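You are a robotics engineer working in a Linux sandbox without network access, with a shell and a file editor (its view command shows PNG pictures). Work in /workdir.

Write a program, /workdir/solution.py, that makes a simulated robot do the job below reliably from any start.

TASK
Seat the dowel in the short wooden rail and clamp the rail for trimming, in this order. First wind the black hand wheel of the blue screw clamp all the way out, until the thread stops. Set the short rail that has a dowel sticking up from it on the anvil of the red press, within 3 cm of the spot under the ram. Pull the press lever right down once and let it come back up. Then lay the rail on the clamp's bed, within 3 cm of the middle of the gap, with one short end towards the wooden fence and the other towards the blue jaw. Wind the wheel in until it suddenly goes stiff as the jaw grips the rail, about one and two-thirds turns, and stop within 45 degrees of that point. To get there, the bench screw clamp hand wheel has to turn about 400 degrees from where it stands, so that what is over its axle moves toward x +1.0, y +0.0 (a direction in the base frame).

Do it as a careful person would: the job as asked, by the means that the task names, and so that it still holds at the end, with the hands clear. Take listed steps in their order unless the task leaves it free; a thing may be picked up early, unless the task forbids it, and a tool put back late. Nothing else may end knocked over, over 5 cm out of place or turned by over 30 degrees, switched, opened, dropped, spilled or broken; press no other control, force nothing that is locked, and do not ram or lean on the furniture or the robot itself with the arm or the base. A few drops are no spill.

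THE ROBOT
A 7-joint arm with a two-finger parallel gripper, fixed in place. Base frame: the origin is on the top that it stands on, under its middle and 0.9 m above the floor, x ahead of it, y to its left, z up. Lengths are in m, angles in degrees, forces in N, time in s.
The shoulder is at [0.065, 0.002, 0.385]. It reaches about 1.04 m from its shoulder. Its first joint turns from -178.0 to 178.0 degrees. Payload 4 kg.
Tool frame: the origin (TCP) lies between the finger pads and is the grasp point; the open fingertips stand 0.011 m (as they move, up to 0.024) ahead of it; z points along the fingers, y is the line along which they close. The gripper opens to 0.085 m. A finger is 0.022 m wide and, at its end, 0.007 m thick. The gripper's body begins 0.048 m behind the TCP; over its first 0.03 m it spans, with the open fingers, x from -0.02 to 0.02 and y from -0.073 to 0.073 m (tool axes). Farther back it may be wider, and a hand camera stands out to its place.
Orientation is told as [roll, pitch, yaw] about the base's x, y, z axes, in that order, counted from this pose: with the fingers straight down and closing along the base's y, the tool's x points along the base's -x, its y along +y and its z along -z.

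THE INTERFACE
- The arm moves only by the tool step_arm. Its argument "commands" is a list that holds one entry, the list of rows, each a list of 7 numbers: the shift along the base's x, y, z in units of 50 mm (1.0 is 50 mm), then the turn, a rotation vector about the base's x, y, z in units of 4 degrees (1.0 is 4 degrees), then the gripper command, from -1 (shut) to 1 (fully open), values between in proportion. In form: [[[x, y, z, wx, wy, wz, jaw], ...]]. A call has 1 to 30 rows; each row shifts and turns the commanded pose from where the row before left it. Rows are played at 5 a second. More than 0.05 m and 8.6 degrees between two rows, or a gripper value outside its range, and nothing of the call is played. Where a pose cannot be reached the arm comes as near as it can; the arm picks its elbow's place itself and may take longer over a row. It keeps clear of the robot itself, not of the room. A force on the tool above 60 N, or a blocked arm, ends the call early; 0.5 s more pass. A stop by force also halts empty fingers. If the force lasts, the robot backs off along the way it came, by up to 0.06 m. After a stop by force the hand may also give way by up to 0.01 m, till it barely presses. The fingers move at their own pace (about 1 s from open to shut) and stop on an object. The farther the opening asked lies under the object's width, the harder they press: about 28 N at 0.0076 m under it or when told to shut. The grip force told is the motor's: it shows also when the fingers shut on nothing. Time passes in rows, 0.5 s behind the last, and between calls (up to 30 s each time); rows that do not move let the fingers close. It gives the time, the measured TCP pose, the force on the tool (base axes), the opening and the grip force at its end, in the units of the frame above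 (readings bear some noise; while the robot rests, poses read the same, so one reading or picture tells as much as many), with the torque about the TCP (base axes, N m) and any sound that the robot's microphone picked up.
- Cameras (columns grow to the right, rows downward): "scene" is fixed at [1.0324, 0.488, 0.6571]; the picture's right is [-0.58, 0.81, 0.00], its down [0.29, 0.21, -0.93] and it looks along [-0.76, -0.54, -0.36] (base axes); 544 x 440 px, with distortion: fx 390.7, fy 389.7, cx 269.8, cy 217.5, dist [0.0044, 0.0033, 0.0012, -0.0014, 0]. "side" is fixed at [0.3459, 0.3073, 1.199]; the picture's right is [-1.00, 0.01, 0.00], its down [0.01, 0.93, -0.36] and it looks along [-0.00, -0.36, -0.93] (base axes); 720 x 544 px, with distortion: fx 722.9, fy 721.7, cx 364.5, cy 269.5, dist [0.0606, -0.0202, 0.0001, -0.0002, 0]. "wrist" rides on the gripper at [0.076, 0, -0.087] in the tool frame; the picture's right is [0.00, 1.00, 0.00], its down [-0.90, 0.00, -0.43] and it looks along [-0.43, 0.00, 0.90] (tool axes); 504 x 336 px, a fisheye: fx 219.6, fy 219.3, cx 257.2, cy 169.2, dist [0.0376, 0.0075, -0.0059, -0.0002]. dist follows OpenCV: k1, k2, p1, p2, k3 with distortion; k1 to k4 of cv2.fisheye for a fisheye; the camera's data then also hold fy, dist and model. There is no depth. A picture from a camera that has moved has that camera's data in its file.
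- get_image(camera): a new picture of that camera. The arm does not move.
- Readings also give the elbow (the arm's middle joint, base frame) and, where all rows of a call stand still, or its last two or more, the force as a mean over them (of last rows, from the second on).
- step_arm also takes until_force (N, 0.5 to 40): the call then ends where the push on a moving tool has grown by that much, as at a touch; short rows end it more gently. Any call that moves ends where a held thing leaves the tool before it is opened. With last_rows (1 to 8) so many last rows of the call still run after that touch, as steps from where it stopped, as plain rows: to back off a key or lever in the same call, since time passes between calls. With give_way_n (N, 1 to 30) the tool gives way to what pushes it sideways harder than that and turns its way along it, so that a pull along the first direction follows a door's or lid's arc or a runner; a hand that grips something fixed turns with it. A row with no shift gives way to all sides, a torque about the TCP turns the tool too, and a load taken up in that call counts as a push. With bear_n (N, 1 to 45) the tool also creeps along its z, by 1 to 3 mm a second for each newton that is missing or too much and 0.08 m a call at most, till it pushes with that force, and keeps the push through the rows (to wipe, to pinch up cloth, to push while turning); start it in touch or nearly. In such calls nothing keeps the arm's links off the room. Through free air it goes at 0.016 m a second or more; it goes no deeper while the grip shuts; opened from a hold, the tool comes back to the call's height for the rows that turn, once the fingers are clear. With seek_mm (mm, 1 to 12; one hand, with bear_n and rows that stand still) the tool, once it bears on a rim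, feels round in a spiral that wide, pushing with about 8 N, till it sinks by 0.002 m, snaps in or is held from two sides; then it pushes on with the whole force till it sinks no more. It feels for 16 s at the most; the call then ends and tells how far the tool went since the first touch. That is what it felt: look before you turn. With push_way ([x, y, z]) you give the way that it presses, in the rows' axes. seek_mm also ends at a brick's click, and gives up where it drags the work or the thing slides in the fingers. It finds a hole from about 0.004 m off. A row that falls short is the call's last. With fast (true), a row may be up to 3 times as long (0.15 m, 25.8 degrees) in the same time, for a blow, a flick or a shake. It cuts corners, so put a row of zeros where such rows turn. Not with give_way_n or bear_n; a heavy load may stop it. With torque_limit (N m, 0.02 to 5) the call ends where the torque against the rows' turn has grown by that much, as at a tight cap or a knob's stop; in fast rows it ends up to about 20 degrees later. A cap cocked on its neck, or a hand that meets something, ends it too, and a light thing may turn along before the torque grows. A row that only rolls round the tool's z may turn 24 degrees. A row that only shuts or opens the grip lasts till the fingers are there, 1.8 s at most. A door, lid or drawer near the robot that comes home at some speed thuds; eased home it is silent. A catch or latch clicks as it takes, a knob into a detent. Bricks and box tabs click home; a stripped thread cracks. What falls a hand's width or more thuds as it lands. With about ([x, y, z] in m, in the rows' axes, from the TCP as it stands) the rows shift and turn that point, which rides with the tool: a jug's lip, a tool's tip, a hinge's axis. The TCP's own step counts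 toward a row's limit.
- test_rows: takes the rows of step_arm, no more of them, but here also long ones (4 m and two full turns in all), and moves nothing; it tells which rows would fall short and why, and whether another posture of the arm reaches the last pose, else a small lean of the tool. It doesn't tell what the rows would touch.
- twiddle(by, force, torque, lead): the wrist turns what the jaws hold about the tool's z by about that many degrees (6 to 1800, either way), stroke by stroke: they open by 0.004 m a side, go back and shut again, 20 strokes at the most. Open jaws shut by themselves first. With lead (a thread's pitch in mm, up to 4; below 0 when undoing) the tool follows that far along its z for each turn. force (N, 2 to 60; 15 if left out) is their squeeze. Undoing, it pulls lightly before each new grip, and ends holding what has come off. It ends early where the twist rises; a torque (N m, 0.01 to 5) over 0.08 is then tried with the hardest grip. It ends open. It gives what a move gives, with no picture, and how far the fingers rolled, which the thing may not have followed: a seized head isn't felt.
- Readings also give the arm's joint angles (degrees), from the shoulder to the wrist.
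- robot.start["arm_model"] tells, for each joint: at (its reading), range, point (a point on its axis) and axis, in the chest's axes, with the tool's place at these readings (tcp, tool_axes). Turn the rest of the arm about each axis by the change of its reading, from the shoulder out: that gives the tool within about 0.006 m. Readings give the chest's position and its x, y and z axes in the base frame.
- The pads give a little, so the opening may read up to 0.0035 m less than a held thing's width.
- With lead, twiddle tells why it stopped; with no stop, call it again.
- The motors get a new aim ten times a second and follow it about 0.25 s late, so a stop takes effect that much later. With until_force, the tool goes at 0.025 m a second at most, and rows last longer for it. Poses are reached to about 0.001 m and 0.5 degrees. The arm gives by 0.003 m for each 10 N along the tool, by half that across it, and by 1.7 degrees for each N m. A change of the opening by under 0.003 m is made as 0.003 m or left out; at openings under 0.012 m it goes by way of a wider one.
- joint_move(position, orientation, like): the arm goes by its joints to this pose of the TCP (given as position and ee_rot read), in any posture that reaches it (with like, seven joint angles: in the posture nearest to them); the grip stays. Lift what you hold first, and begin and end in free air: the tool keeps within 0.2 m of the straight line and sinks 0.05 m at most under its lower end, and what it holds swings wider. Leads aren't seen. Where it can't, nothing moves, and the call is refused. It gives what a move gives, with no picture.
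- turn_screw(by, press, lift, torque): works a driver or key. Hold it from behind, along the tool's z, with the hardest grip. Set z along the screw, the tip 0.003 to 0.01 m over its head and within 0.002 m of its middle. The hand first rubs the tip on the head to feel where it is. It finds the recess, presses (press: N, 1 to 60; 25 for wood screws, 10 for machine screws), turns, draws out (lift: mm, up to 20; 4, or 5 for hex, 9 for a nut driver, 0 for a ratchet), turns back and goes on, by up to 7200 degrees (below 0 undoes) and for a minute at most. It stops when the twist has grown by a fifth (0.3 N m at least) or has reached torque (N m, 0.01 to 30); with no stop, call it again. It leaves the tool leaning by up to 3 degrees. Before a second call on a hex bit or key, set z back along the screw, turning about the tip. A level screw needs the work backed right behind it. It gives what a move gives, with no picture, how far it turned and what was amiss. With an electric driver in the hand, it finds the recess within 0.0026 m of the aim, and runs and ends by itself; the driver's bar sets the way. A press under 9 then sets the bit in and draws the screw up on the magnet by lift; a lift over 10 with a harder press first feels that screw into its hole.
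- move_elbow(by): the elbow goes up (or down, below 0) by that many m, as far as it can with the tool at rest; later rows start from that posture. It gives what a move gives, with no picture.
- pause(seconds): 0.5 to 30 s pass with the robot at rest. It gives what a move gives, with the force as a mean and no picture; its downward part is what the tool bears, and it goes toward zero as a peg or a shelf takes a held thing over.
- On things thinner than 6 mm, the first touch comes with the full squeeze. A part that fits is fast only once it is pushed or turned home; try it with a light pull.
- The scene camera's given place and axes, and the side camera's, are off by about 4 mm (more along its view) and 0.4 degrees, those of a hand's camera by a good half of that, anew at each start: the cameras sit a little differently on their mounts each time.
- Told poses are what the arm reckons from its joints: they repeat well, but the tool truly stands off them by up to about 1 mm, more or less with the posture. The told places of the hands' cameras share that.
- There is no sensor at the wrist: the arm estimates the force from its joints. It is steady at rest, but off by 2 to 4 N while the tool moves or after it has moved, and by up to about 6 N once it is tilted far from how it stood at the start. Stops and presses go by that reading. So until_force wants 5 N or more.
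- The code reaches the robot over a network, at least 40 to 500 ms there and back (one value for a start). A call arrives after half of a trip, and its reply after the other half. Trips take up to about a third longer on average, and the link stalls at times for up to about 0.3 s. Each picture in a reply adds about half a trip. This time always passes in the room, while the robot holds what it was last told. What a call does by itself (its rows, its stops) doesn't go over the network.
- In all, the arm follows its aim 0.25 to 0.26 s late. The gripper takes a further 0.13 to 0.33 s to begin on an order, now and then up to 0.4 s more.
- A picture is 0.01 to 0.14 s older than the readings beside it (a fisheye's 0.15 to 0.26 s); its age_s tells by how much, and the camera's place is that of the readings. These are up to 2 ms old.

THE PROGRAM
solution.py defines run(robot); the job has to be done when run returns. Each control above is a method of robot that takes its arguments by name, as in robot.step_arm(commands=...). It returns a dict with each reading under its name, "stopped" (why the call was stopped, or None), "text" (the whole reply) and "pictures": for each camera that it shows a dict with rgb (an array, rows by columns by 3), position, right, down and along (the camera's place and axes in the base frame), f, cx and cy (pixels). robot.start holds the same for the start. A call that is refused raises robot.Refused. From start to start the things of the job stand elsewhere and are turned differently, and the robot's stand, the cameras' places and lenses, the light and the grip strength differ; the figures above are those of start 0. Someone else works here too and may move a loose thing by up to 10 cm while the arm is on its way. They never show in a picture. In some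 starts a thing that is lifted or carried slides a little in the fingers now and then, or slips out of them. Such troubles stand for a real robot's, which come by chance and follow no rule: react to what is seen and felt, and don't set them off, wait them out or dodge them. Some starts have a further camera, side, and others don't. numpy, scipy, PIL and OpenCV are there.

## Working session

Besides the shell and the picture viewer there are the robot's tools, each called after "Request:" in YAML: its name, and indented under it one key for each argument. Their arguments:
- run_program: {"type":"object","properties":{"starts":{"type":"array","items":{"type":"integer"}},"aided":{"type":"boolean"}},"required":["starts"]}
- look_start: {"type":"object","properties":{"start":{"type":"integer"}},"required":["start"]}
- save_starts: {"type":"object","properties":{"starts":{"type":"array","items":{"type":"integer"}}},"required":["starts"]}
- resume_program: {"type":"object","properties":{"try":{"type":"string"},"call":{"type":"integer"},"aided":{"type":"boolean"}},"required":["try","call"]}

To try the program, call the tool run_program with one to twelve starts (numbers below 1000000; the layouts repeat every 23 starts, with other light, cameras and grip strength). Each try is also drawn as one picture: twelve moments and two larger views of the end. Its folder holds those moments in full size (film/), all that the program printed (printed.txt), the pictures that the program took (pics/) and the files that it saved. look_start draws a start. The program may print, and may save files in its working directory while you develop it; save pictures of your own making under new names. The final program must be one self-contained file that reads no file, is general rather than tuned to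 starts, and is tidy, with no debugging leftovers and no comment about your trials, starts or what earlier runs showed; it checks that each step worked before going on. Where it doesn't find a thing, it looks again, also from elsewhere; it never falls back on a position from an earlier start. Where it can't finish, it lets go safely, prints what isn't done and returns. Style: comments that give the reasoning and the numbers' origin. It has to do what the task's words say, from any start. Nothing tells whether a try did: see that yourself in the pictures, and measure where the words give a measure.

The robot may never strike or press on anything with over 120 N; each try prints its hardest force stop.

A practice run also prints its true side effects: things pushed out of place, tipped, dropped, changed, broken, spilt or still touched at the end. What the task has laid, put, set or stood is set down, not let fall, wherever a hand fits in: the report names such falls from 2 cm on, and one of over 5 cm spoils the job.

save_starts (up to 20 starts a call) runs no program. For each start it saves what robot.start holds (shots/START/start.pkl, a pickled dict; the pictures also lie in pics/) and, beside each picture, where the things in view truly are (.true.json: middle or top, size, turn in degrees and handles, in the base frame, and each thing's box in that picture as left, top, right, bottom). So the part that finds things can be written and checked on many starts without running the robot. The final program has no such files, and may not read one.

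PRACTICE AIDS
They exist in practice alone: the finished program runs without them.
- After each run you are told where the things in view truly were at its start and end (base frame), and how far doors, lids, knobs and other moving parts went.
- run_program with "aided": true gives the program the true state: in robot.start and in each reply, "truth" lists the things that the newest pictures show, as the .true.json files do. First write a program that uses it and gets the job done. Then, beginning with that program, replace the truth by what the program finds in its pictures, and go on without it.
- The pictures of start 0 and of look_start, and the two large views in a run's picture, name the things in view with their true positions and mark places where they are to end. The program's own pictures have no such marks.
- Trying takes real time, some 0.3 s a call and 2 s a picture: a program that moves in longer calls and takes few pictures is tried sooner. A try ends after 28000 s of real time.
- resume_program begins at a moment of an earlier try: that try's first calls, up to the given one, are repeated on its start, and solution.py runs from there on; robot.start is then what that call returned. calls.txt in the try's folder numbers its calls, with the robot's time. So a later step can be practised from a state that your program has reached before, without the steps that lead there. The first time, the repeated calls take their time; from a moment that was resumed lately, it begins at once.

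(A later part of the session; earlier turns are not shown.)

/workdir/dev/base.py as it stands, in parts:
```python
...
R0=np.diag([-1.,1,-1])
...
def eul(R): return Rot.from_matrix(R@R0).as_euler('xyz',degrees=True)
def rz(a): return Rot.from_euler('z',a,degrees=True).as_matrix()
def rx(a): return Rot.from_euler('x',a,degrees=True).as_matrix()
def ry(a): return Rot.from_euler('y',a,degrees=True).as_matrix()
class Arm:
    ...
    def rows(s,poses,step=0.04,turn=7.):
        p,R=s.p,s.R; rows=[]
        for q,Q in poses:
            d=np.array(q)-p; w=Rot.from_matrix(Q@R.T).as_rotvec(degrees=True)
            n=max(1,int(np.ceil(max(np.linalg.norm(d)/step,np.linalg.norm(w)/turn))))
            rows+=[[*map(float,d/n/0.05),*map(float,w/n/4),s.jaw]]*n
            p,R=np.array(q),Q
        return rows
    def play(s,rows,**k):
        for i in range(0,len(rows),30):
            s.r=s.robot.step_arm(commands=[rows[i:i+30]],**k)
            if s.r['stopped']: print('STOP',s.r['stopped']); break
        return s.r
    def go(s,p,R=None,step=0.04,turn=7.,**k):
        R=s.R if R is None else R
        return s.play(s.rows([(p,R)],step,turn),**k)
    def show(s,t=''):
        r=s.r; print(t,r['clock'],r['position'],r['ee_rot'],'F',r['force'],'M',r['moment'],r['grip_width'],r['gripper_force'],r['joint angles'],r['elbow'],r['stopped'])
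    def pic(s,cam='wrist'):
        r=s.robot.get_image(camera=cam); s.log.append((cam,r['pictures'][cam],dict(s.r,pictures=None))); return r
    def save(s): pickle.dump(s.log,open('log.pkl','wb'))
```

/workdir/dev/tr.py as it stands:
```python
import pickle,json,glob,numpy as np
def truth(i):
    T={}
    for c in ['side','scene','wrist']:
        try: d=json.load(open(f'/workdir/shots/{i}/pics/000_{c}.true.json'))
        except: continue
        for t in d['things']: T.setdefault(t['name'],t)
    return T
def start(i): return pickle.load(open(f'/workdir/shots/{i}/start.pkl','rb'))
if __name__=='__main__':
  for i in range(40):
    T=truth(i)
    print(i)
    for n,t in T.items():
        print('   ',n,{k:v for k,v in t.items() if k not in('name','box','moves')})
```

View /workdir/dev/z.png

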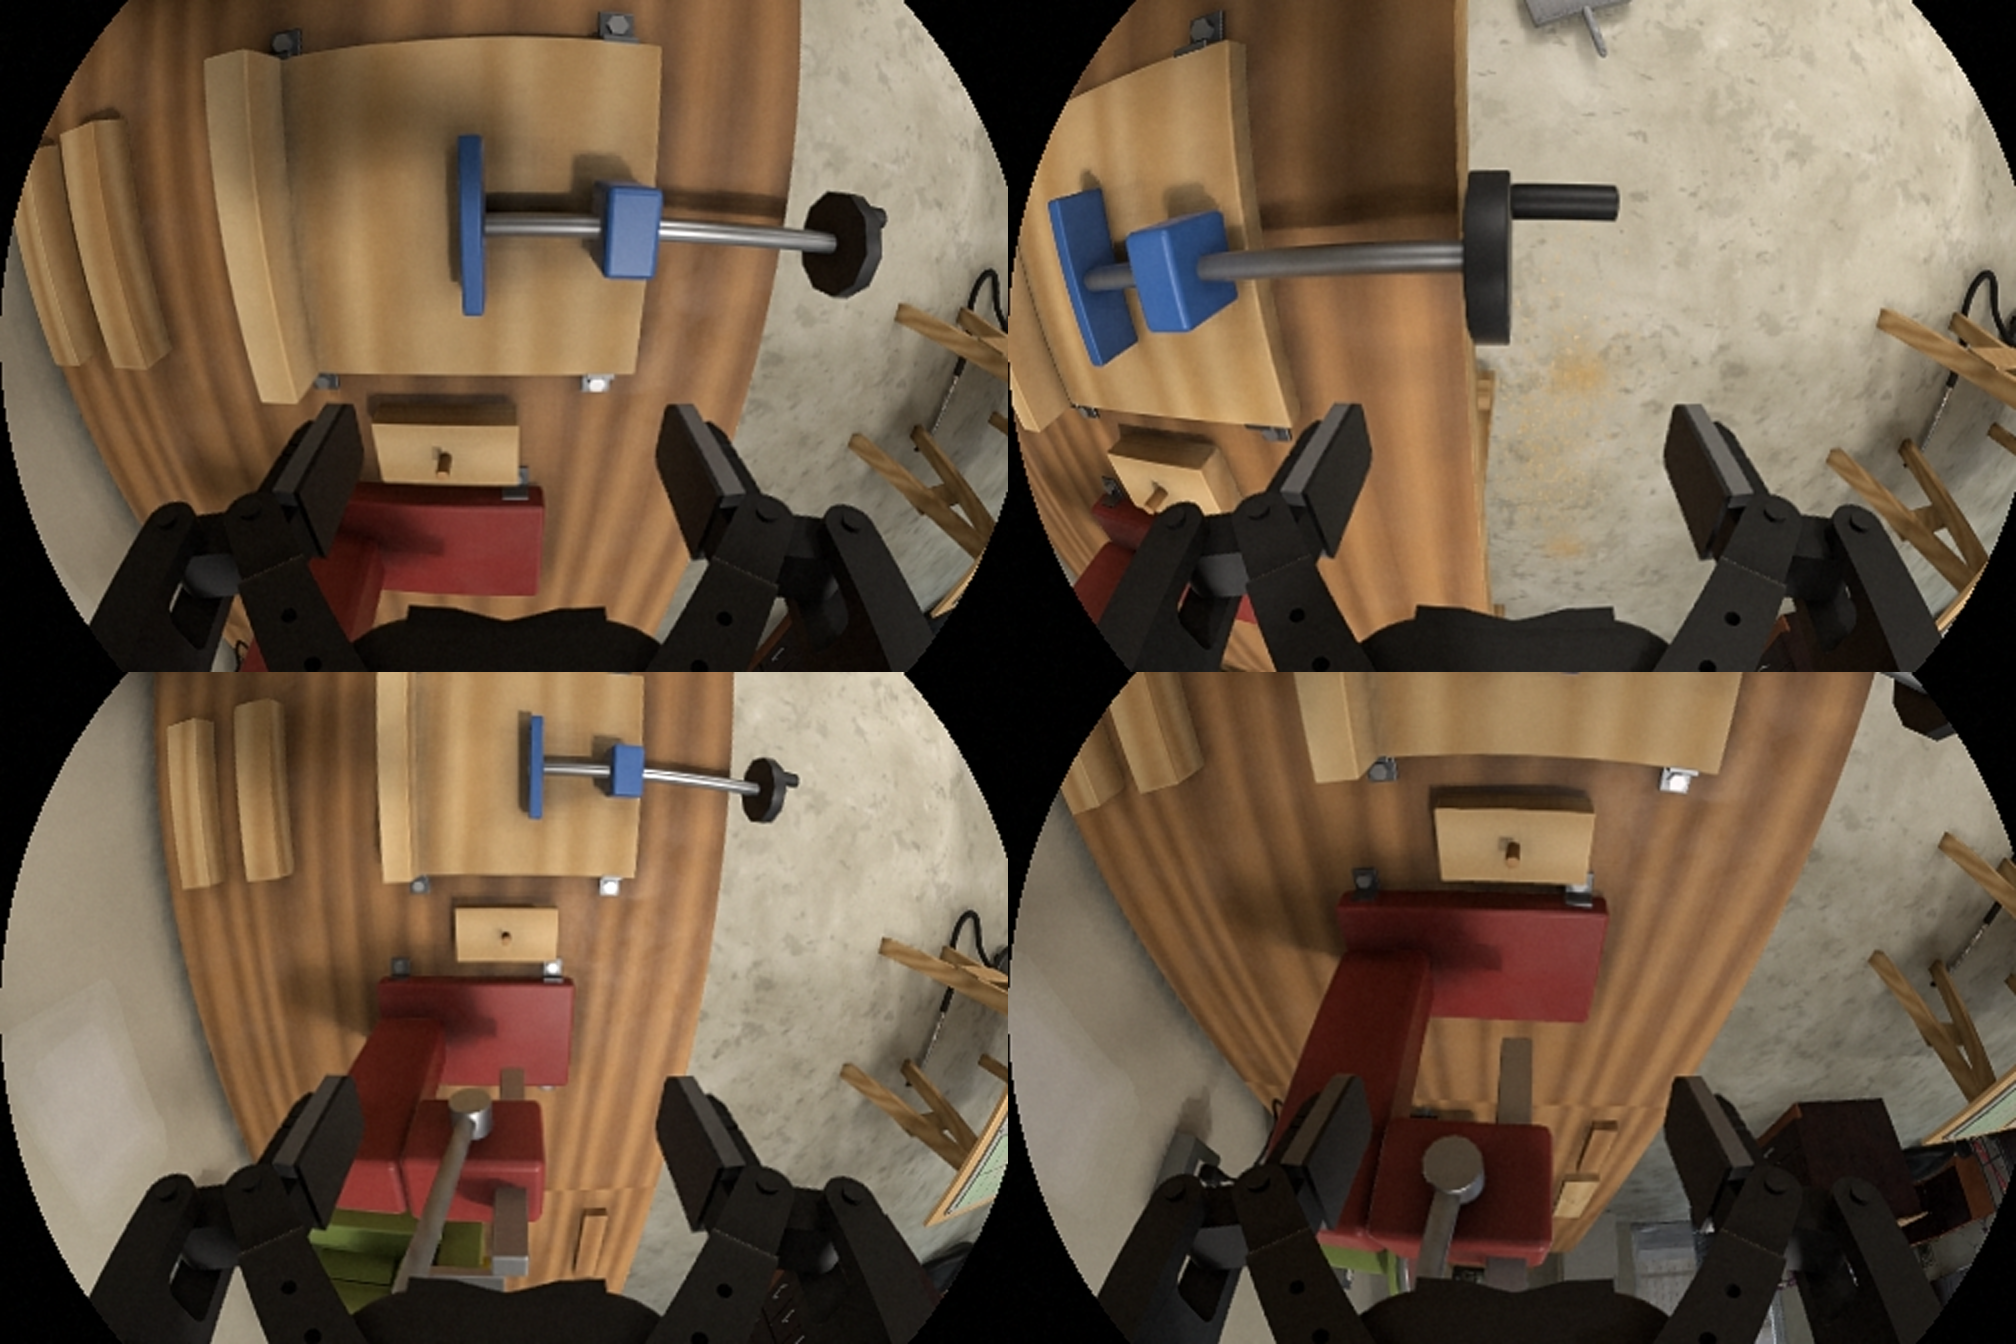

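```bash
cd /workdir/dev; cat > cam.py <<'E'
import numpy as np, cv2, json
def load(path):
    c=json.load(open(path+'.json')); c={k:(np.array(v,float) if isinstance(v,list) else v) for k,v in c.items()}
    c['rgb']=cv2.imread(path+'.png')[:,:,::-1].copy(); return c
def axes(c): return np.array([c['right'],c['down'],c['along']],float)
def proj(c,P):
    X=(np.asarray(P,float)-c['position'])@axes(c).T
    x,y,z=X[...,0],X[...,1],X[...,2]; k=c['dist']
    if c['model']=='fisheye':
        r=np.hypot(x,y)+1e-12; t=np.arctan2(r,z); t2=t*t
        s=t*(1+t2*(k[0]+t2*(k[1]+t2*(k[2]+t2*k[3]))))/r; u,v=x*s,y*s
    else:
        x,y=x/z,y/z; r2=x*x+y*y; s=1+r2*(k[0]+r2*(k[1]+r2*k[4]))
        u=x*s+2*k[2]*x*y+k[3]*(r2+2*x*x); v=y*s+k[2]*(r2+2*y*y)+2*k[3]*x*y
    return np.stack([c['f']*u+c['cx'],c['fy']*v+c['cy']],-1)
def ray(c,uv):
    uv=np.asarray(uv,float).reshape(-1,1,2); K=np.array([[c['f'],0,c['cx']],[0,c['fy'],c['cy']],[0,0,1]])
    n=(cv2.fisheye.undistortPoints(uv,K,np.array(c['dist'],float)) if c['model']=='fisheye' else cv2.undistortPoints(uv,K,np.array(c['dist'],float))).reshape(-1,2)
    d=np.c_[n,np.ones(len(n))]@axes(c); return d/np.linalg.norm(d,axis=1)[:,None]
def hit(c,uv,val,ax=2):
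    d=ray(c,uv); return c['position']+d*((val-c['position'][ax])/d[:,ax])[:,None]
def tri(obs):
    A=np.zeros((3,3));b=np.zeros(3)
    for c,uv in obs:
        d=ray(c,uv)[0]; M=np.eye(3)-np.outer(d,d); A+=M; b+=M@c['position']
    return np.linalg.solve(A,b)
E
python3 -c "
from cam import *
np.set_printoptions(precision=4,suppress=True)
d='../runs/003_start0/pics/'
a,b,c,e=[load(d+n+'_wrist') for n in ['005','010','035','037']]
A=lambda x,y:(a,(x/2-.25,y/2-.25)); B=lambda x,y:(b,((x-1008)/2-.25,y/2-.25)); C=lambda x,y:(c,(x/2-.25,(y-672)/2-.25)); E=lambda x,y:(e,((x-1008)/2-.25,(y-672)/2-.25))
h=lambda o,z,ax=2:hit(o[0],o[1],z,ax)[0]
print('bed',h(A(661,46),.018),h(A(634,374),.018),h(A(283,58),.018),h(A(318,372),.018))
print('jaw',tri([A(460,136),B(1049,202)]),tri([A(482,135),B(1062,197)]),tri([A(465,315),B(1090,358)]),tri([A(484,315),B(1100,366)]))
print('nut',tri([A(607,187),B(1129,236)]),tri([A(657,189),B(1162,227)]),tri([A(607,277),B(1146,330)]),tri([A(655,279),B(1188,331)]))
print('fence',tri([A(263,402),C(385,882)]),tri([A(297,403),C(410,882)]), h(A(205,60),.06),h(A(243,50),.06))
print('wheel',[h(B(*p),.042) for p in [(1468,171),(1510,171),(1468,344),(1510,344)]],[h(B(*p),.025) for p in [(1512,184),(1512,220),(1618,186),(1618,220)]])
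print('shaft',h(B(1440,241),.042),h(B(1440,272),.042),'edge',h(B(1457,100),0),h(B(1468,100),0))
print('base',[h(p,.03) for p in [E(1340,906),E(1607,912),E(1588,1021),C(380,987),C(573,988),C(568,1084)]])
print('head',[h(p,.565,0) for p in [E(1385,1123),E(1552,1127),E(1552,1243),E(1368,1236),C(410,1103),C(544,1103),C(544,1190),C(403,1185)]])
print('ram',[h(p,.5875,0) for p in [E(1505,1039),E(1527,1039),C(502,1069),C(523,1069),C(493,1257),C(528,1257)]])
print('col',[h(p,.565,0) for p in [E(1350,955),E(1428,955),C(376,1020),C(440,1020)]])
print('hub',tri([E(1452,1162),C(469,1105)]))
print('rail',[h(p,.03) for p in [E(1435,808),E(1593,813),E(1591,884),E(1440,880)]], tri([E(1513,861),C(506,940),A(445,472)]))
"

```

```text
bed [0.1901 0.007  0.018 ] [0.4099 0.0069 0.018 ] [ 0.1889 -0.2229  0.018 ] [ 0.4094 -0.2273  0.018 ]
jaw [ 0.249  -0.1071  0.0551] [ 0.2486 -0.0961  0.0525] [ 0.3449 -0.1077  0.0576] [ 0.3467 -0.0967  0.0589]
nut [ 0.2749 -0.0323  0.0614] [ 0.2737 -0.0062  0.0635] [ 0.3207 -0.0308  0.0679] [ 0.322  -0.0035  0.066 ]
fence [ 0.4067 -0.2495  0.0653] [ 0.4084 -0.2249  0.0618] [ 0.1893 -0.2522  0.06  ] [ 0.1894 -0.2256  0.06  ]
wheel [array([0.2639, 0.1282, 0.042 ]), array([0.2641, 0.1446, 0.042 ]), array([0.3387, 0.1252, 0.042 ]), array([0.3387, 0.1439, 0.042 ])] [array([0.2709, 0.1449, 0.025 ]), array([0.2867, 0.1448, 0.025 ]), array([0.2708, 0.1907, 0.025 ]), array([0.2859, 0.1915, 0.025 ])]
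shaft [0.292  0.1158 0.042 ] [0.3052 0.115  0.042 ] edge [0.2318 0.1185 0.    ] [0.2321 0.1237 0.    ]
base [array([ 0.5231, -0.2745,  0.03  ]), array([ 0.5236, -0.0569,  0.03  ]), array([ 0.6596, -0.0547,  0.03  ]), array([ 0.5331, -0.2787,  0.03  ]), array([ 0.5337, -0.0566,  0.03  ]), array([ 0.6651, -0.0547,  0.03  ])]
head [array([ 0.565 , -0.203 ,  0.1971]), array([ 0.565 , -0.099 ,  0.1932]), array([ 0.565 , -0.0987,  0.2644]), array([ 0.565 , -0.2   ,  0.2686]), array([ 0.565 , -0.2071,  0.2034]), array([ 0.565 , -0.0969,  0.2001]), array([ 0.565 , -0.101 ,  0.2939]), array([ 0.565 , -0.1934,  0.2933])]
ram [array([ 0.5875, -0.1329,  0.1102]), array([ 0.5875, -0.1161,  0.1094]), array([ 0.5875, -0.1344,  0.1147]), array([ 0.5875, -0.1132,  0.1144]), array([ 0.5875, -0.1328,  0.3313]), array([ 0.5875, -0.1113,  0.331 ])]
col [array([ 0.565 , -0.2716,  0.0446]), array([ 0.565 , -0.2015,  0.043 ]), array([ 0.565 , -0.2813,  0.0518]), array([ 0.565 , -0.2062,  0.0503])]
hub [ 0.5482 -0.1548  0.2255]
rail [array([ 0.4399, -0.1843,  0.03  ]), array([ 0.4406, -0.0779,  0.03  ]), array([ 0.4983, -0.0728,  0.03  ]), array([ 0.4991, -0.1863,  0.03  ])] [ 0.4711 -0.1304  0.0515]
```

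```bash
cd /workdir/dev; python3 -c "
from cam import *
from tr import *
np.set_printoptions(precision=4,suppress=True)
s=load('../start0/pics/000_side')
print(hit(s,[(640,452),(519,484),(668,484),(503,262),(640,262)],0.1))
sc=load('../start0/pics/000_scene')
print(tri([(s,(640,452)),(sc,(397,263))]))
print(hit(sc,[(412,38),(433,38),(390,258),(405,258)],0.2,1))
print('cab',hit(sc,[(185,73),(260,70),(262,152),(189,167)],-0.43,1))
print(hit(s,[(300,73),(600,73),(300,431),(480,431)],0))
im=cv2.imread('../shots/9/pics/000_scene.png');im2=cv2.imread('../shots/7/pics/000_scene.png');im3=cv2.imread('../shots/13/pics/000_scene.png');im4=cv2.imread('../shots/33/pics/000_scene.png')
cv2.imwrite('z.png',cv2.resize(np.vstack([np.hstack([im,im2]),np.hstack([im3,im4])]),None,fx=1.5,fy=1.5))
"

```

```text
[[-0.0599  0.1745  0.1   ]
 [ 0.1209  0.2197  0.1   ]
 [-0.0929  0.2193  0.1   ]
 [ 0.1167 -0.1278  0.1   ]
 [-0.1043 -0.1261  0.1   ]]
[-0.0631  0.1777  0.094 ]
[[ 0.1104  0.2     0.7153]
 [-0.0531  0.2     0.7237]
 [ 0.0739  0.2     0.1738]
 [-0.0768  0.2     0.1114]]
cab [[ 0.1817 -0.43    0.6404]
 [-0.1846 -0.43    0.6469]
 [-0.1927 -0.43    0.3435]
 [ 0.1943 -0.43    0.3597]]
[[ 0.4669 -0.5724  0.    ]
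 [-0.1231 -0.5658  0.    ]
 [ 0.4498  0.1272  0.    ]
 [ 0.1564  0.1291  0.    ]]
```

View /workdir/dev/z.png

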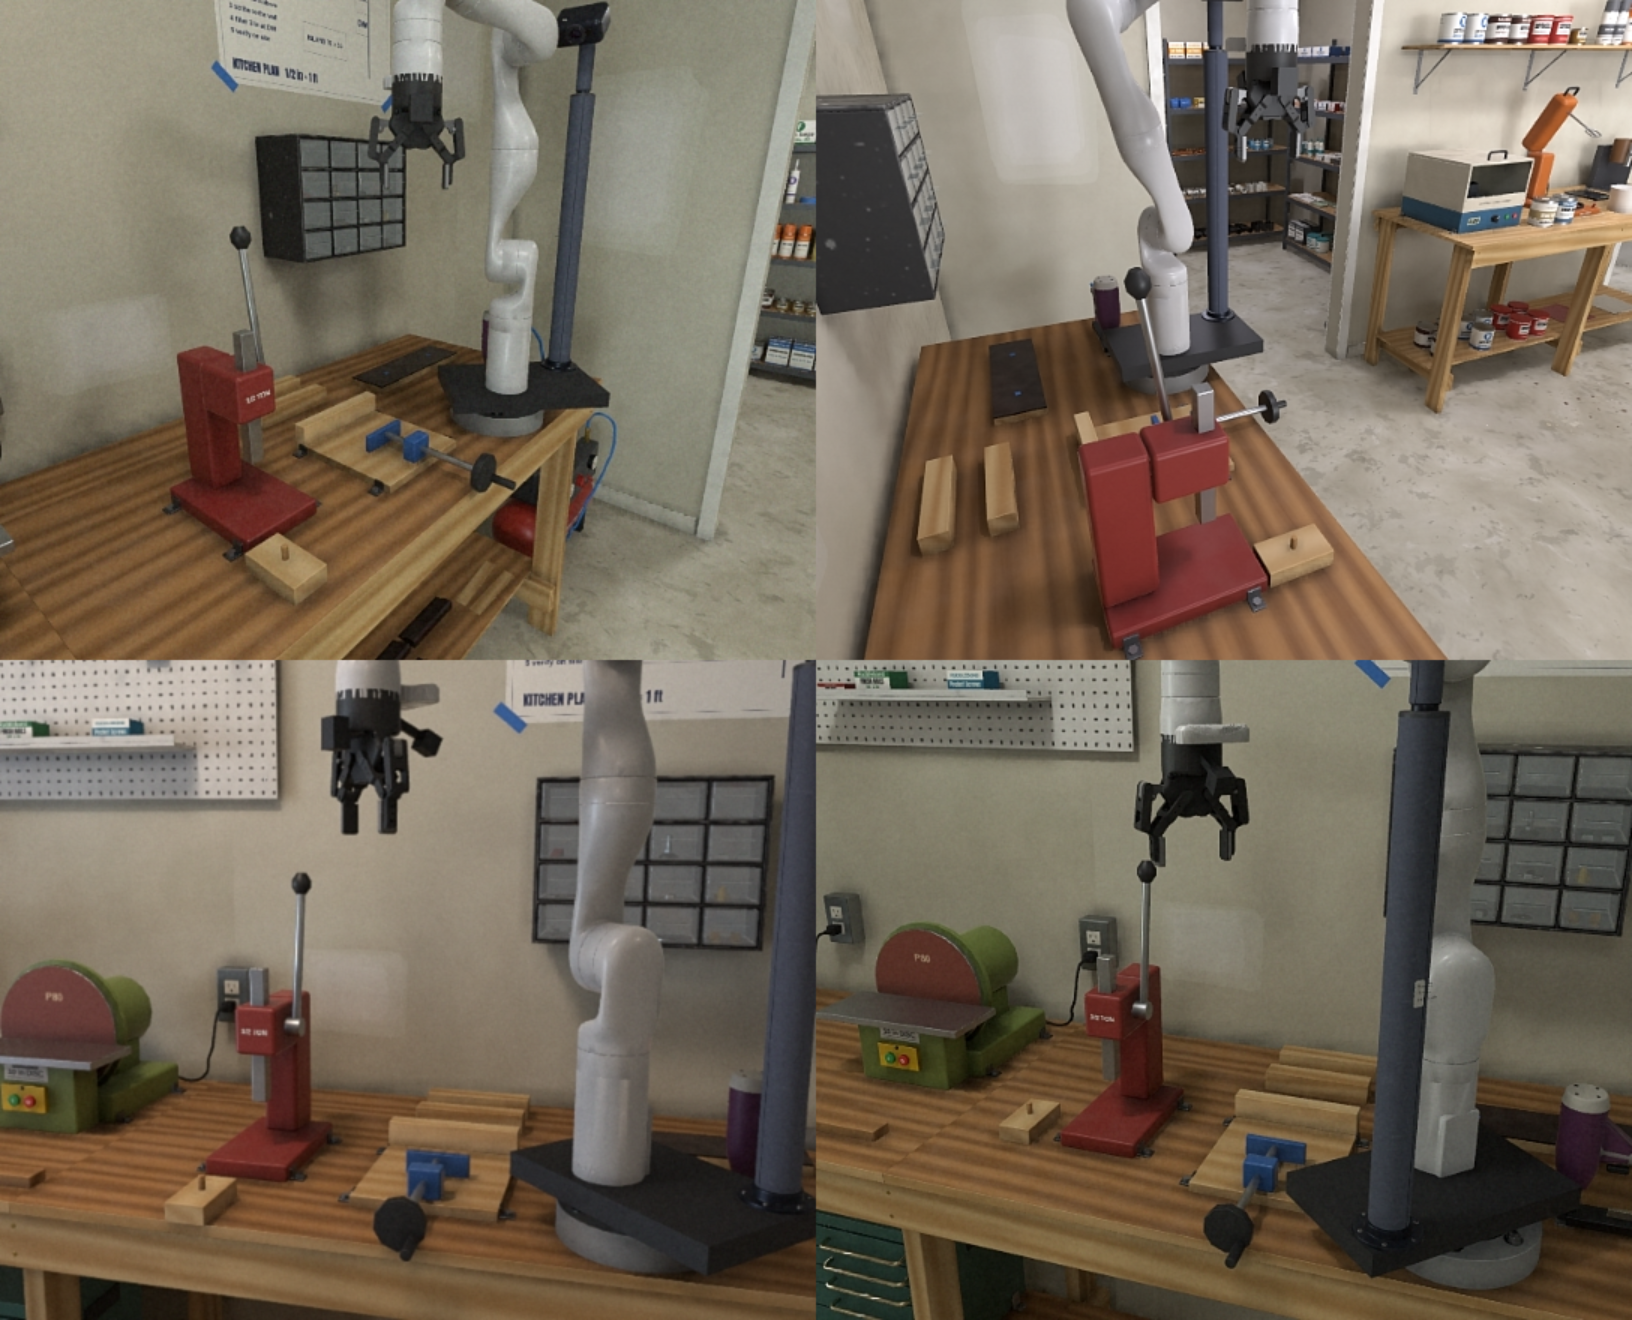

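```bash
cd /workdir/dev; cat > ik.py <<'E'
import numpy as np
from scipy.spatial.transform import Rotation as Rot
from base import *
S=np.array([0.06,0,0.3847]); L1,L2,L3=0.4208,0.3144,0.3095
LIM=np.array([[-175,175],[-126,126],[-175,175],[2,145],[-175,175],[-117,117],[-175,175.]])
def fk(q):
    R=rz(q[0])@ry(q[1]); E=S+L1*R[:,2]
    R=R@rz(-q[2])@ry(q[3]); W=E+L2*R[:,2]
    R=R@rz(-q[4])@ry(q[5])@rz(-q[6]); T=W+L3*R[:,2]
    return E,W,T,R@np.diag([-1.,-1,1])
def ik(p,R,sw=0.,flip=False):
    W=p-L3*R[:,2]; d=W-S; D=np.linalg.norm(d); u=d/D
    c=(D*D-L1*L1-L2*L2)/(2*L1*L2)
    if abs(c)>1: return None
    q4=np.degrees(np.arccos(c))
    a=(D*D+L1*L1-L2*L2)/(2*D); h=np.sqrt(L1*L1-a*a)
    az=np.degrees(np.arctan2(d[1],d[0])); left=rz(az)[:,1]; up=np.cross(u,left)
    E=S+a*u+h*(np.cos(np.radians(sw))*up+np.sin(np.radians(sw))*left)
    e=(E-S)/L1; q1=np.degrees(np.arctan2(e[1],e[0])); q2=np.degrees(np.arccos(e[2]))
    if abs((q1-az+180)%360-180)>90: q1=(q1+360)%360-180; q2=-q2
    A=rz(q1)@ry(q2); f=A.T@(W-E); q3=-np.degrees(np.arctan2(f[1],f[0]))
    B=(A@rz(-q3)@ry(q4)).T@R@np.diag([-1.,-1,1])
    a5,q6,a7=Rot.from_matrix(B).as_euler('ZYZ',degrees=True)
    if flip: a5,q6,a7=a5+180,-q6,a7+180
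    w=lambda x:(x+180)%360-180
    return np.array([q1,q2,q3,q4,w(-a5),q6,w(-a7)])
def mast(q):
    E,W,T,_=fk(q); t=np.linspace(0,1,20)[:,None]
    P=np.vstack([S+t*(E-S),E+t*(W-E),W+t*(T-W)])
    return np.hypot(P[:,0]+0.062,P[:,1]-0.177).min()
if __name__=='__main__':
    np.set_printoptions(precision=3,suppress=True)
    print(fk([107.1, -24.5, 71.5, 80.8, 24.2, 106.0, 149.6]))
    np.set_printoptions(precision=0,suppress=True)
    for yaw in (-45,0,45):
        B=rz(yaw)
        for tilt in (90,70,45):
          for sw in (0,-15,-30,-45):
            q=ik(B@[0.3,0.18,0.042],B@rx(-tilt)@rz(90)@R0,sw)
            print(yaw,'axial',tilt,sw,q,round(mast(q),3))
        for ph in (-30,-15,0,30,60,80):
            q=ik(B@[0.3,0.14,0.042],B@ry(ph)@rz(-90)@R0,0)
            print(yaw,'radial',ph,q,round(mast(q),3))
E
python3 ik.py
```

```text
(array([ 0.111, -0.167,  0.768]), array([ 0.372, -0.015,  0.854]), array([ 0.372, -0.015,  0.545]), array([[-1.   ,  0.003,  0.   ],
       [ 0.003,  1.   , -0.001],
       [-0.   , -0.001, -1.   ]]))
-45 axial 90 0 [  15.   96.   -0.   66.   31.  106. -171.] 0.215
-45 axial 90 -15 [   8.   97.  -13.   66.   41.  111. -179.] 0.215
-45 axial 90 -30 [  1.  99. -25.  66.  49. 118. 174.] 0.215
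-45 axial 90 -45 [ -5. 103. -37.  66.  58. 125. 168.] 0.215
-45 axial 70 0 [  14.   81.   -0.   83.   29.   83. -172.] 0.215
-45 axial 70 -15 [  5.  82. -14.  83.  40.  90. 179.] 0.215
-45 axial 70 -30 [ -2.  85. -27.  83.  49.  98. 171.] 0.215
-45 axial 70 -45 [-10.  90. -40.  83.  57. 107. 164.] 0.215
-45 axial 45 0 [   9.   64.    0.  105.   31.   54. -172.] 0.215
-45 axial 45 -15 [ -2.  65. -16. 105.  44.  63. 176.] 0.215
-45 axial 45 -30 [-12.  69. -31. 105.  54.  73. 166.] 0.215
-45 axial 45 -45 [-20.  75. -45. 105.  63.  84. 159.] 0.215
-45 radial -30 [  -2.   78.    0.  161.  160.   82. -127.] 0.215
-45 radial -15 [ -16.   56.    0.  152.  169.   42. -110.] 0.215
-45 radial 0 [ -24.   49.   -0.  139. -180.    7. -111.] 0.215
-45 radial 30 [-32.  57.  -0. 110. -10.  43.  86.] 0.215
-45 radial 60 [-34.  76.   0.  80.  -9.  83.  86.] 0.215
-45 radial 80 [-35.  92.   0.  60. -10. 108.  85.] 0.215
0 axial 90 0 [  64.   98.   -0.   58.   28.  111. -169.] 0.188
0 axial 90 -15 [  58.   98.  -13.   58.   38.  116. -177.] 0.198
0 axial 90 -30 [ 52. 100. -25.  58.  47. 122. 176.] 0.205
0 axial 90 -45 [ 46. 104. -38.  58.  56. 128. 170.] 0.211
0 axial 70 0 [  63.   82.   -0.   77.   25.   89. -171.] 0.189
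0 axial 70 -15 [  55.   83.  -14.   77.   36.   94. -180.] 0.202
0 axial 70 -30 [ 48.  86. -27.  77.  45. 101. 172.] 0.209
0 axial 70 -45 [ 41.  90. -40.  77.  54. 109. 165.] 0.214
0 axial 45 0 [  59.   65.    0.  100.   25.   59. -171.] 0.196
0 axial 45 -15 [ 48.  66. -16. 100.  39.  66. 177.] 0.209
0 axial 45 -30 [ 39.  70. -31. 100.  50.  75. 167.] 0.214
0 axial 45 -45 [ 31.  76. -45. 100.  59.  85. 159.] 0.215
0 radial -30 [  59.   71.    0.  157.  152.   68. -134.] 0.196
0 radial -15 [  41.   55.   -0.  150.  164.   37. -117.] 0.214
0 radial 0 [  30.   48.   -0.  138. -180.    7. -120.] 0.215
0 radial 30 [ 20.  56.   0. 111. -14.  42.  84.] 0.215
0 radial 60 [ 15.  76.   0.  82. -13.  82.  84.] 0.215
0 radial 80 [ 14.  91.  -0.  62. -15. 106.  83.] 0.215
45 axial 90 0 [ 109.  102.   -0.   44.   30.  121. -163.] 0.058
45 axial 90 -15 [ 104.  102.  -13.   44.   41.  124. -169.] 0.075
45 axial 90 -30 [ 100.  104.  -26.   44.   51.  129. -175.] 0.09
45 axial 90 -45 [  96.  106.  -40.   44.   61.  134. -180.] 0.104
45 axial 70 0 [ 108.   85.    0.   65.   25.   97. -167.] 0.061
45 axial 70 -15 [ 101.   86.  -14.   65.   36.  101. -175.] 0.084
45 axial 70 -30 [ 95.  88. -28.  65.  46. 107. 178.] 0.106
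45 axial 70 -45 [ 89.  92. -41.  65.  55. 115. 171.] 0.124
45 axial 45 0 [ 105.   67.   -0.   90.   23.   66. -167.] 0.073
45 axial 45 -15 [  95.   68.  -16.   90.   36.   72. -179.] 0.106
45 axial 45 -30 [ 86.  72. -31.  90.  47.  80. 172.] 0.133
45 axial 45 -45 [ 79.  77. -45.  90.  57.  89. 165.] 0.153
45 radial -30 [ 106.   63.   -0.  149.  147.   52. -125.] 0.07
45 radial -15 [  91.   52.    0.  142.  155.   27. -113.] 0.12
45 radial 0 [ 80.  48.   0. 131.  -0.   0.  55.] 0.15
45 radial 30 [ 69.  58.   0. 105. -16.  47.  80.] 0.178
45 radial 60 [ 64.  78.  -0.  75. -17.  86.  81.] 0.187
45 radial 80 [ 63.  93.   0.  54. -19. 111.  80.] 0.189
```

```bash
cd /workdir; cat >> dev/base.py <<'E'
S=np.array([0.06,0,0.3847]); L1,L2,L3=0.4208,0.3144,0.3095
def ik(p,R,sw=0.,flip=False):
    W=p-L3*R[:,2]; d=W-S; D=np.linalg.norm(d); u=d/D
    c=(D*D-L1*L1-L2*L2)/(2*L1*L2)
    if abs(c)>1: return None
    q4=np.degrees(np.arccos(c))
    a=(D*D+L1*L1-L2*L2)/(2*D); h=np.sqrt(L1*L1-a*a)
    az=np.degrees(np.arctan2(d[1],d[0])); left=rz(az)[:,1]; up=np.cross(u,left)
    E=S+a*u+h*(np.cos(np.radians(sw))*up+np.sin(np.radians(sw))*left)
    e=(E-S)/L1; q1=np.degrees(np.arctan2(e[1],e[0])); q2=np.degrees(np.arccos(e[2]))
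    if abs((q1-az+180)%360-180)>90: q1=(q1+360)%360-180; q2=-q2
    A=rz(q1)@ry(q2); f=A.T@(W-E); q3=-np.degrees(np.arctan2(f[1],f[0]))
    B=(A@rz(-q3)@ry(q4)).T@R@np.diag([-1.,-1,1])
    a5,q6,a7=Rot.from_matrix(B).as_euler('ZYZ',degrees=True)
    if abs(a5)>90: a5,q6,a7=a5+180,-q6,a7+180
    w=lambda x:(x+180)%360-180
    return np.array([q1,q2,q3,q4,w(-a5),q6,w(-a7)])
def jm(a,p,R,sw=0):
    p=np.array(p,float); q=ik(p,R,sw)
    try:
        a.r=a.robot.joint_move(position=p.tolist(),orientation=eul(R).tolist(),like=q.tolist()); a.show('jm '+str(q.round()))
    except a.robot.Refused as e: print('refused',p,q.round(),e)
def lean(t,psi=-90): return rx(-t)@rz(psi)@R0
E
cat dev/base.py > solution.py; cat >> solution.py <<'E'
def run(robot):
    a=Arm(robot)
    def look(p,R):
        jm(a,p,R); robot.pause(seconds=0.5); a.pic()
    look([0.38,0.0,0.5],lean(0)); print(a.r['text'])
    look([0.45,0.05,0.32],lean(0))
    look([0.34,-0.02,0.2],lean(0))
    look([0.40,-0.02,0.2],R0@np.eye(3) if 0 else lean(0,180))
    look([0.45,0.05,0.2],lean(0,-135))
    look([0.6,0.04,0.16],lean(10))
    look([0.6,0.0,0.12],lean(35)); a.pic('scene'); a.pic('side')
    look([0.6,0.1,0.32],lean(45))
    look([0.47,0.05,0.3],lean(40,-100)@np.eye(3))
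    look([0.72,0.1,0.25],rz(-35)@lean(40))
    look([0.47,0.1,0.2],lean(0))
    look([0.47,-0.1,0.1],lean(0))
    a.go([0.47,0.1,0.2])
    look([0.33,0.15,0.16],lean(10))
    look([0.30,0.22,0.1],lean(45)); a.pic('scene'); a.pic('side')
    # crank
    c=np.array([0.3,0.172,0.042]); r=0.026
    peg=lambda th: c+[-r*np.cos(np.radians(th)),0.008*(400-th)/360,-r*np.sin(np.radians(th))]
    a.jaw=0.2; R=lean(45)
    a.go(peg(400)+[0,0.03,0.03],R); a.go(peg(400),R,step=0.015); a.show(); a.pic()
    a.jaw=-1; a.play([[0,0,0,0,0,0,-1]]); a.show('grip'); a.pic()
    for th in range(400,-40,-20):
        a.play(a.rows([(peg(th-10),R),(peg(th-20),R)])); a.show(th-20)
        if th%80==0:
            r_=a.pic(); print([t['now'] for t in r_['truth'] if 'wheel' in t['name']])
        if a.r['stopped']: break
    a.jaw=0.2; a.play([[0,0,0,0,0,0,.2]]); a.go(a.p+[0,0.04,0.06]); a.pic()
    a.save()
E
```

```text
(no output)
```

Request:
run_program:
  starts: [0]
  aided: true

```text
start 0: the program crashed; ended at 39 s after 29 calls; force stops 0; side effects: none; picture: runs/004_start0/film.png
truly, at the start (base frame, m): bench screw clamp hand wheel middle [0.297, 0.142, 0.04], turned to 400.0 degrees (shut 0.0, open 1800.0); rail with a started dowel middle [0.474, -0.128, 0.015], turned 90.0 degrees; press anvil top [0.6, -0.12, 0.03], turned 180.0 degrees; dowel press lever middle [0.551, -0.165, 0.348], turned to -0.0 degrees (shut 0.0, open 100.0); clamp bed top [0.3, -0.165, 0.018], turned 180.0 degrees; dowel press ram middle [0.6, -0.12, 0.22], slid to -0.0 (shut 0.0, open 0.056)
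truly, at the end (base frame, m): bench screw clamp hand wheel middle [0.297, 0.142, 0.04], turned to 400.0 degrees (shut 0.0, open 1800.0); rail with a started dowel middle [0.474, -0.128, 0.015], turned 90.0 degrees; press anvil top [0.6, -0.12, 0.03], turned 180.0 degrees; dowel press lever middle [0.551, -0.165, 0.348], turned to -0.0 degrees (shut 0.0, open 100.0); clamp bed top [0.3, -0.165, 0.018], turned 180.0 degrees; dowel press ram middle [0.6, -0.12, 0.22], slid to -0.0 (shut 0.0, open 0.056); beech dowel middle [0.474, -0.128, 0.037], slid to 0.0 (shut 0.0, open 0.016); bench screw clamp jaw middle [0.3, -0.048, 0.039], slid to 0.0089 (shut 0.0, open 0.04)
truly, parts that move: bench screw clamp hand wheel turns from 0 (shut) to 1800 (open) degrees: 400 at the start, 400 to 400 on the way, 400 at the end; dowel press lever turns from 0 (shut) to 100 (open) degrees: -0 at the start, -0 to -0 on the way, -0 at the end; dowel press ram slides from 0 (shut) to 56 (open) mm: -0 at the start, -0 to -0 on the way, -0 at the end; bench screw clamp jaw slides from 0 (shut) to 40 (open) mm: 8.9 at the start, 8.9 to 8.9 on the way, 8.9 at the end; beech dowel slides from 0 (shut) to 16 (open) mm: 0 at the start, 0 to 0 on the way, 0 at the end
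0, 0.0], [0.0, 1.0, 0.0], [0.0, 0.0, 1.0]]
jm [  7.  17.  -0. 103.   0.  60.  83.] 9.1 [0.4495, 0.05, 0.3196] [0.1, -0.2, -90.1] F [-0.6, 0.1, 0.1] M [0.04, -0.22, 0.07] 0.0853 0.1 [6.2, 16.8, -1.4, 103.6, 0.7, 59.6, 81.9] [0.181, 0.008, 0.7881] None
jm [ -4.  18.  -0. 133.   0.  29.  94.] 12.6 [0.3392, -0.0199, 0.1996] [0.0, -0.1, -90.1] F [0.9, -0.2, -0.3] M [0.21, 0.08, 0.18] 0.0853 0.1 [-4.8, 17.9, -0.6, 133.5, 0.5, 28.6, 93.6] [0.1889, -0.016, 0.785] None
jm [ -3.  23.  -0. 123.   0.  34.   3.] 19.1 [0.4, -0.02, 0.2] [-0.1, -0.2, 180.0] F [0.5, -1.1, -0.4] M [0.23, 0.0, -0.07] 0.0853 0.2 [-3.4, 23.4, 0.3, 122.9, -0.4, 33.9, 4.0] [0.2261, -0.0151, 0.771] None
jm [  7.  28.   0. 114.   0.  38.  38.] 22.8 [0.4501, 0.0499, 0.2001] [0.1, -0.2, -135.2] F [-0.2, -1.0, 0.2] M [0.1, -0.23, 0.04] 0.0853 0.0 [6.6, 28.2, -0.9, 113.4, 0.9, 38.6, 36.7] [0.2578, 0.017, 0.7558] None
jm [10. 47. -0. 83. 13. 52. 72.] 26.6 [0.6005, 0.0398, 0.1594] [-0.2, -10.1, -89.9] F [-0.9, 0.4, -0.9] M [-0.25, -0.17, 0.07] 0.0853 0.1 [8.7, 47.6, -1.8, 83.0, 14.3, 52.2, 71.0] [0.3681, 0.042, 0.6681] None
jm [18. 58.  0. 80. 39. 61. 47.] 29.8 [0.6005, 0.0002, 0.1201] [0.2, -34.9, -90.3] F [-0.9, -0.5, 0.2] M [0.21, -0.12, -0.02] 0.0853 0.1 [18.1, 58.1, 0.1, 79.6, 38.4, 60.7, 46.9] [0.4011, 0.1059, 0.6071] None
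jm [31. 52.  0. 58. 38. 96. 55.] 33.8 [0.6003, 0.1, 0.3205] [0.1, -44.8, -89.9] F [-1.5, -0.3, 1.3] M [0.28, -0.16, -0.14] 0.0853 0.0 [30.9, 51.6, 1.0, 58.0, 37.1, 95.1, 55.2] [0.3461, 0.165, 0.646] None
jm [31. 34. -0. 95. 34. 77. 33.] 37.4 [0.4697, 0.0502, 0.3005] [8.4, -39.4, -103.0] F [-1.0, 0.8, 0.9] M [0.11, -0.24, -0.12] 0.0853 0.0 [31.7, 33.9, 0.8, 95.0, 34.1, 77.1, 33.4] [0.262, 0.1189, 0.734] None
Traceback (most recent call last):
  File "solution.py", line 73, in run
    look([0.72,0.1,0.25],rz(-35)@lean(40))
    ~~~~^^^^^^^^^^^^^^^^^^^^^^^^^^^^^^^^^^
  File "solution.py", line 63, in look
    jm(a,p,R); robot.pause(seconds=0.5); a.pic()
    ~~^^^^^^^
  File "solution.py", line 57, in jm
    a.r=a.robot.joint_move(position=p.tolist(),orientation=eul(R).tolist(),like=q.tolist()); a.show('jm '+str(q.round()))
                                                                                ^^^^^^^^
AttributeError: 'NoneType' object has no attribute 'tolist'
```

```bash
cd /workdir; sed -i 's/look(\[0.72,0.1,0.25\],rz(-35)@lean(40))/look([0.70,0.02,0.2],lean(5))/' solution.py
```

```text
(no output)
```

Request:
run_program:
  starts: [0]
  aided: true

```text
start 0: the program ran to its end; ended at 76 s after 65 calls; force stops 0; side effects: none; picture: runs/005_start0/film.png
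truly, at the start (base frame, m): bench screw clamp hand wheel middle [0.297, 0.142, 0.04], turned to 400.0 degrees (shut 0.0, open 1800.0); rail with a started dowel middle [0.474, -0.128, 0.015], turned 90.0 degrees; press anvil top [0.6, -0.12, 0.03], turned 180.0 degrees; dowel press lever middle [0.551, -0.165, 0.348], turned to -0.0 degrees (shut 0.0, open 100.0); clamp bed top [0.3, -0.165, 0.018], turned 180.0 degrees; dowel press ram middle [0.6, -0.12, 0.22], slid to -0.0 (shut 0.0, open 0.056)
truly, at the end (base frame, m): bench screw clamp hand wheel middle [0.298, 0.145, 0.045], turned to 298.7 degrees (shut 0.0, open 1800.0); rail with a started dowel middle [0.474, -0.128, 0.015], turned 90.0 degrees; press anvil top [0.6, -0.12, 0.03], turned 180.0 degrees; dowel press lever middle [0.551, -0.165, 0.348], turned to -0.0 degrees (shut 0.0, open 100.0); clamp bed top [0.3, -0.165, 0.018], turned 180.0 degrees; bench screw clamp jaw middle [0.3, -0.046, 0.039], slid to 0.0066 (shut 0.0, open 0.04); beech dowel middle [0.474, -0.128, 0.037], slid to 0.0 (shut 0.0, open 0.016)
truly, parts that move: bench screw clamp hand wheel turns from 0 (shut) to 1800 (open) degrees: 400 at the start, 297.6 to 400 on the way, 298.7 at the end; dowel press lever turns from 0 (shut) to 100 (open) degrees: -0 at the start, -0 to -0 on the way, -0 at the end; dowel press ram slides from 0 (shut) to 56 (open) mm: -0 at the start, -0 to -0 on the way, -0 at the end; bench screw clamp jaw slides from 0 (shut) to 40 (open) mm: 8.9 at the start, 6.6 to 8.9 on the way, 6.6 at the end; beech dowel slides from 0 (shut) to 16 (open) mm: 0 at the start, 0 to 0 on the way, 0 at the end; disc sander stop key slides from 0 (shut) to 4 (open) mm: -0 at the start, -0 to -0 on the way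, -0 at the end
.2, 25.7, 105.2] [0.3369, -0.0719, 0.693] None
jm [ 37.  30.  -0. 126.  15.  32.  39.] 55.7 [0.3297, 0.1502, 0.1598] [-0.1, -10.0, -90.2] F [-0.7, -0.6, -0.6] M [0.42, -0.25, -0.17] 0.0853 0.0 [36.1, 29.6, -0.8, 125.8, 15.9, 31.7, 38.9] [0.231, 0.1181, 0.7511] None
jm [61. 59. -0. 95. 21. 69. 13.] 59.5 [0.2995, 0.2196, 0.0994] [-0.2, -45.1, -90.0] F [-1.8, -0.2, 0.3] M [0.2, -0.38, -0.03] 0.0853 0.0 [61.0, 59.3, -0.1, 94.5, 21.4, 69.0, 13.2] [0.24, 0.3139, 0.6001] None
 63.2 [0.2801, 0.172, 0.0258] [-0.3, -45.2, -89.7] F [-1.0, 0.3, 1.1] M [0.22, -0.1, -0.06] 0.0512 0.1 [61.3, 66.6, 1.2, 101.8, 23.9, 55.1, 8.2] [0.25, 0.3361, 0.5519] None
grip 64.9 [0.2802, 0.1724, 0.026] [-0.3, -45.2, -90.0] F [0.8, -0.2, 0.1] M [-0.15, 0.04, 0.03] 0.0152 27.9 [61.1, 66.6, 1.1, 101.7, 23.7, 55.3, 8.2] [0.2511, 0.336, 0.5519] None
380 66.0 [0.2781, 0.1726, 0.0299] [-0.2, -44.4, -89.7] F [5.6, -1.3, -8.3] M [0.37, 0.18, -0.09] 0.0155 27.9 [61.3, 65.5, 1.0, 103.0, 24.0, 54.3, 8.0] [0.2479, 0.3331, 0.5591] None
[391.7]
360 67.1 [0.2746, 0.1729, 0.0408] [-0.2, -45.0, -89.8] F [6.0, -1.3, -12.5] M [0.13, 0.03, -0.03] 0.0155 27.9 [61.6, 64.3, 0.7, 103.2, 23.5, 55.9, 8.0] [0.2448, 0.3309, 0.5669] None
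340 68.1 [0.2744, 0.1733, 0.0518] [0.1, -45.0, -89.9] F [4.5, 0.5, -7.1] M [0.14, -0.09, 0.11] 0.0155 27.5 [61.8, 62.9, 0.7, 103.8, 23.5, 56.7, 8.1] [0.2421, 0.327, 0.577] None
320 69.0 [0.2758, 0.1737, 0.058] [-0.5, -44.9, -90.0] F [-4.1, 1.4, -11.2] M [0.08, 0.1, -0.3] 0.0155 27.8 [61.1, 62.0, 0.4, 103.7, 23.2, 57.6, 8.9] [0.2449, 0.323, 0.5821] None
300 70.0 [0.2815, 0.1744, 0.0703] [-0.6, -45.6, -89.9] F [-17.8, 1.9, 3.9] M [-0.05, 0.01, -0.3] 0.0155 28.0 [60.6, 61.0, 0.5, 103.0, 23.2, 59.8, 9.9] [0.245, 0.3179, 0.589] None
[316.2]
280 71.1 [0.2826, 0.1741, 0.0713] [-1.7, -45.7, -89.4] F [-35.7, 0.7, 17.0] M [-0.07, 0.36, -0.1] 0.0155 27.9 [60.0, 61.0, 0.4, 102.4, 22.7, 60.6, 11.0] [0.249, 0.3161, 0.5889] None
260 72.1 [0.2845, 0.1741, 0.0715] [-1.9, -44.3, -91.5] F [-41.3, -4.8, 34.9] M [0.19, 0.37, 0.38] 0.0164 27.7 [59.0, 60.3, 1.3, 102.5, 20.8, 59.6, 12.2] [0.2529, 0.3109, 0.593] None
STOP stopped in row 2: the arm was blocked (hand on something outside); the commanded pose is now the measured one
240 73.2 [0.2882, 0.176, 0.0695] [-1.5, -44.9, -92.0] F [6.7, 1.6, 1.9] M [-0.22, -0.42, 0.79] 0.017 27.7 [59.9, 61.0, 2.7, 101.4, 19.8, 60.2, 13.1] [0.2489, 0.316, 0.589] stopped in row 2: the arm was blocked (hand on something outside); the commanded pose is now the measured one
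```

```bash
cd /workdir/dev; cat > mont.py <<'E'
import cv2,numpy as np,sys,glob,os
def mont(files,cols=3,w=660,out='/workdir/dev/z.png',gamma=1.0):
    ims=[]
    for f in files:
        im=cv2.imread(f); im=cv2.resize(im,(w,int(w*im.shape[0]/im.shape[1])),interpolation=cv2.INTER_CUBIC)
        if gamma!=1: im=(255*(im/255.)**gamma).astype(np.uint8)
        cv2.putText(im,os.path.basename(f)[:-4],(5,22),0,0.7,(0,255,255),2); ims.append(im)
    h=max(i.shape[0] for i in ims); ims=[np.pad(i,((0,h-i.shape[0]),(0,0),(0,0))) for i in ims]
    while len(ims)%cols: ims.append(np.zeros_like(ims[0]))
    cv2.imwrite(out,np.vstack([np.hstack(ims[r:r+cols]) for r in range(0,len(ims),cols)]))
if __name__=='__main__':
    mont(sys.argv[3:],int(sys.argv[1]),int(sys.argv[2]))
E
python3 mont.py 4 504 $(ls ../runs/005_start0/pics/*wrist.png | tail -n +2)
```

```text
(no output)
```

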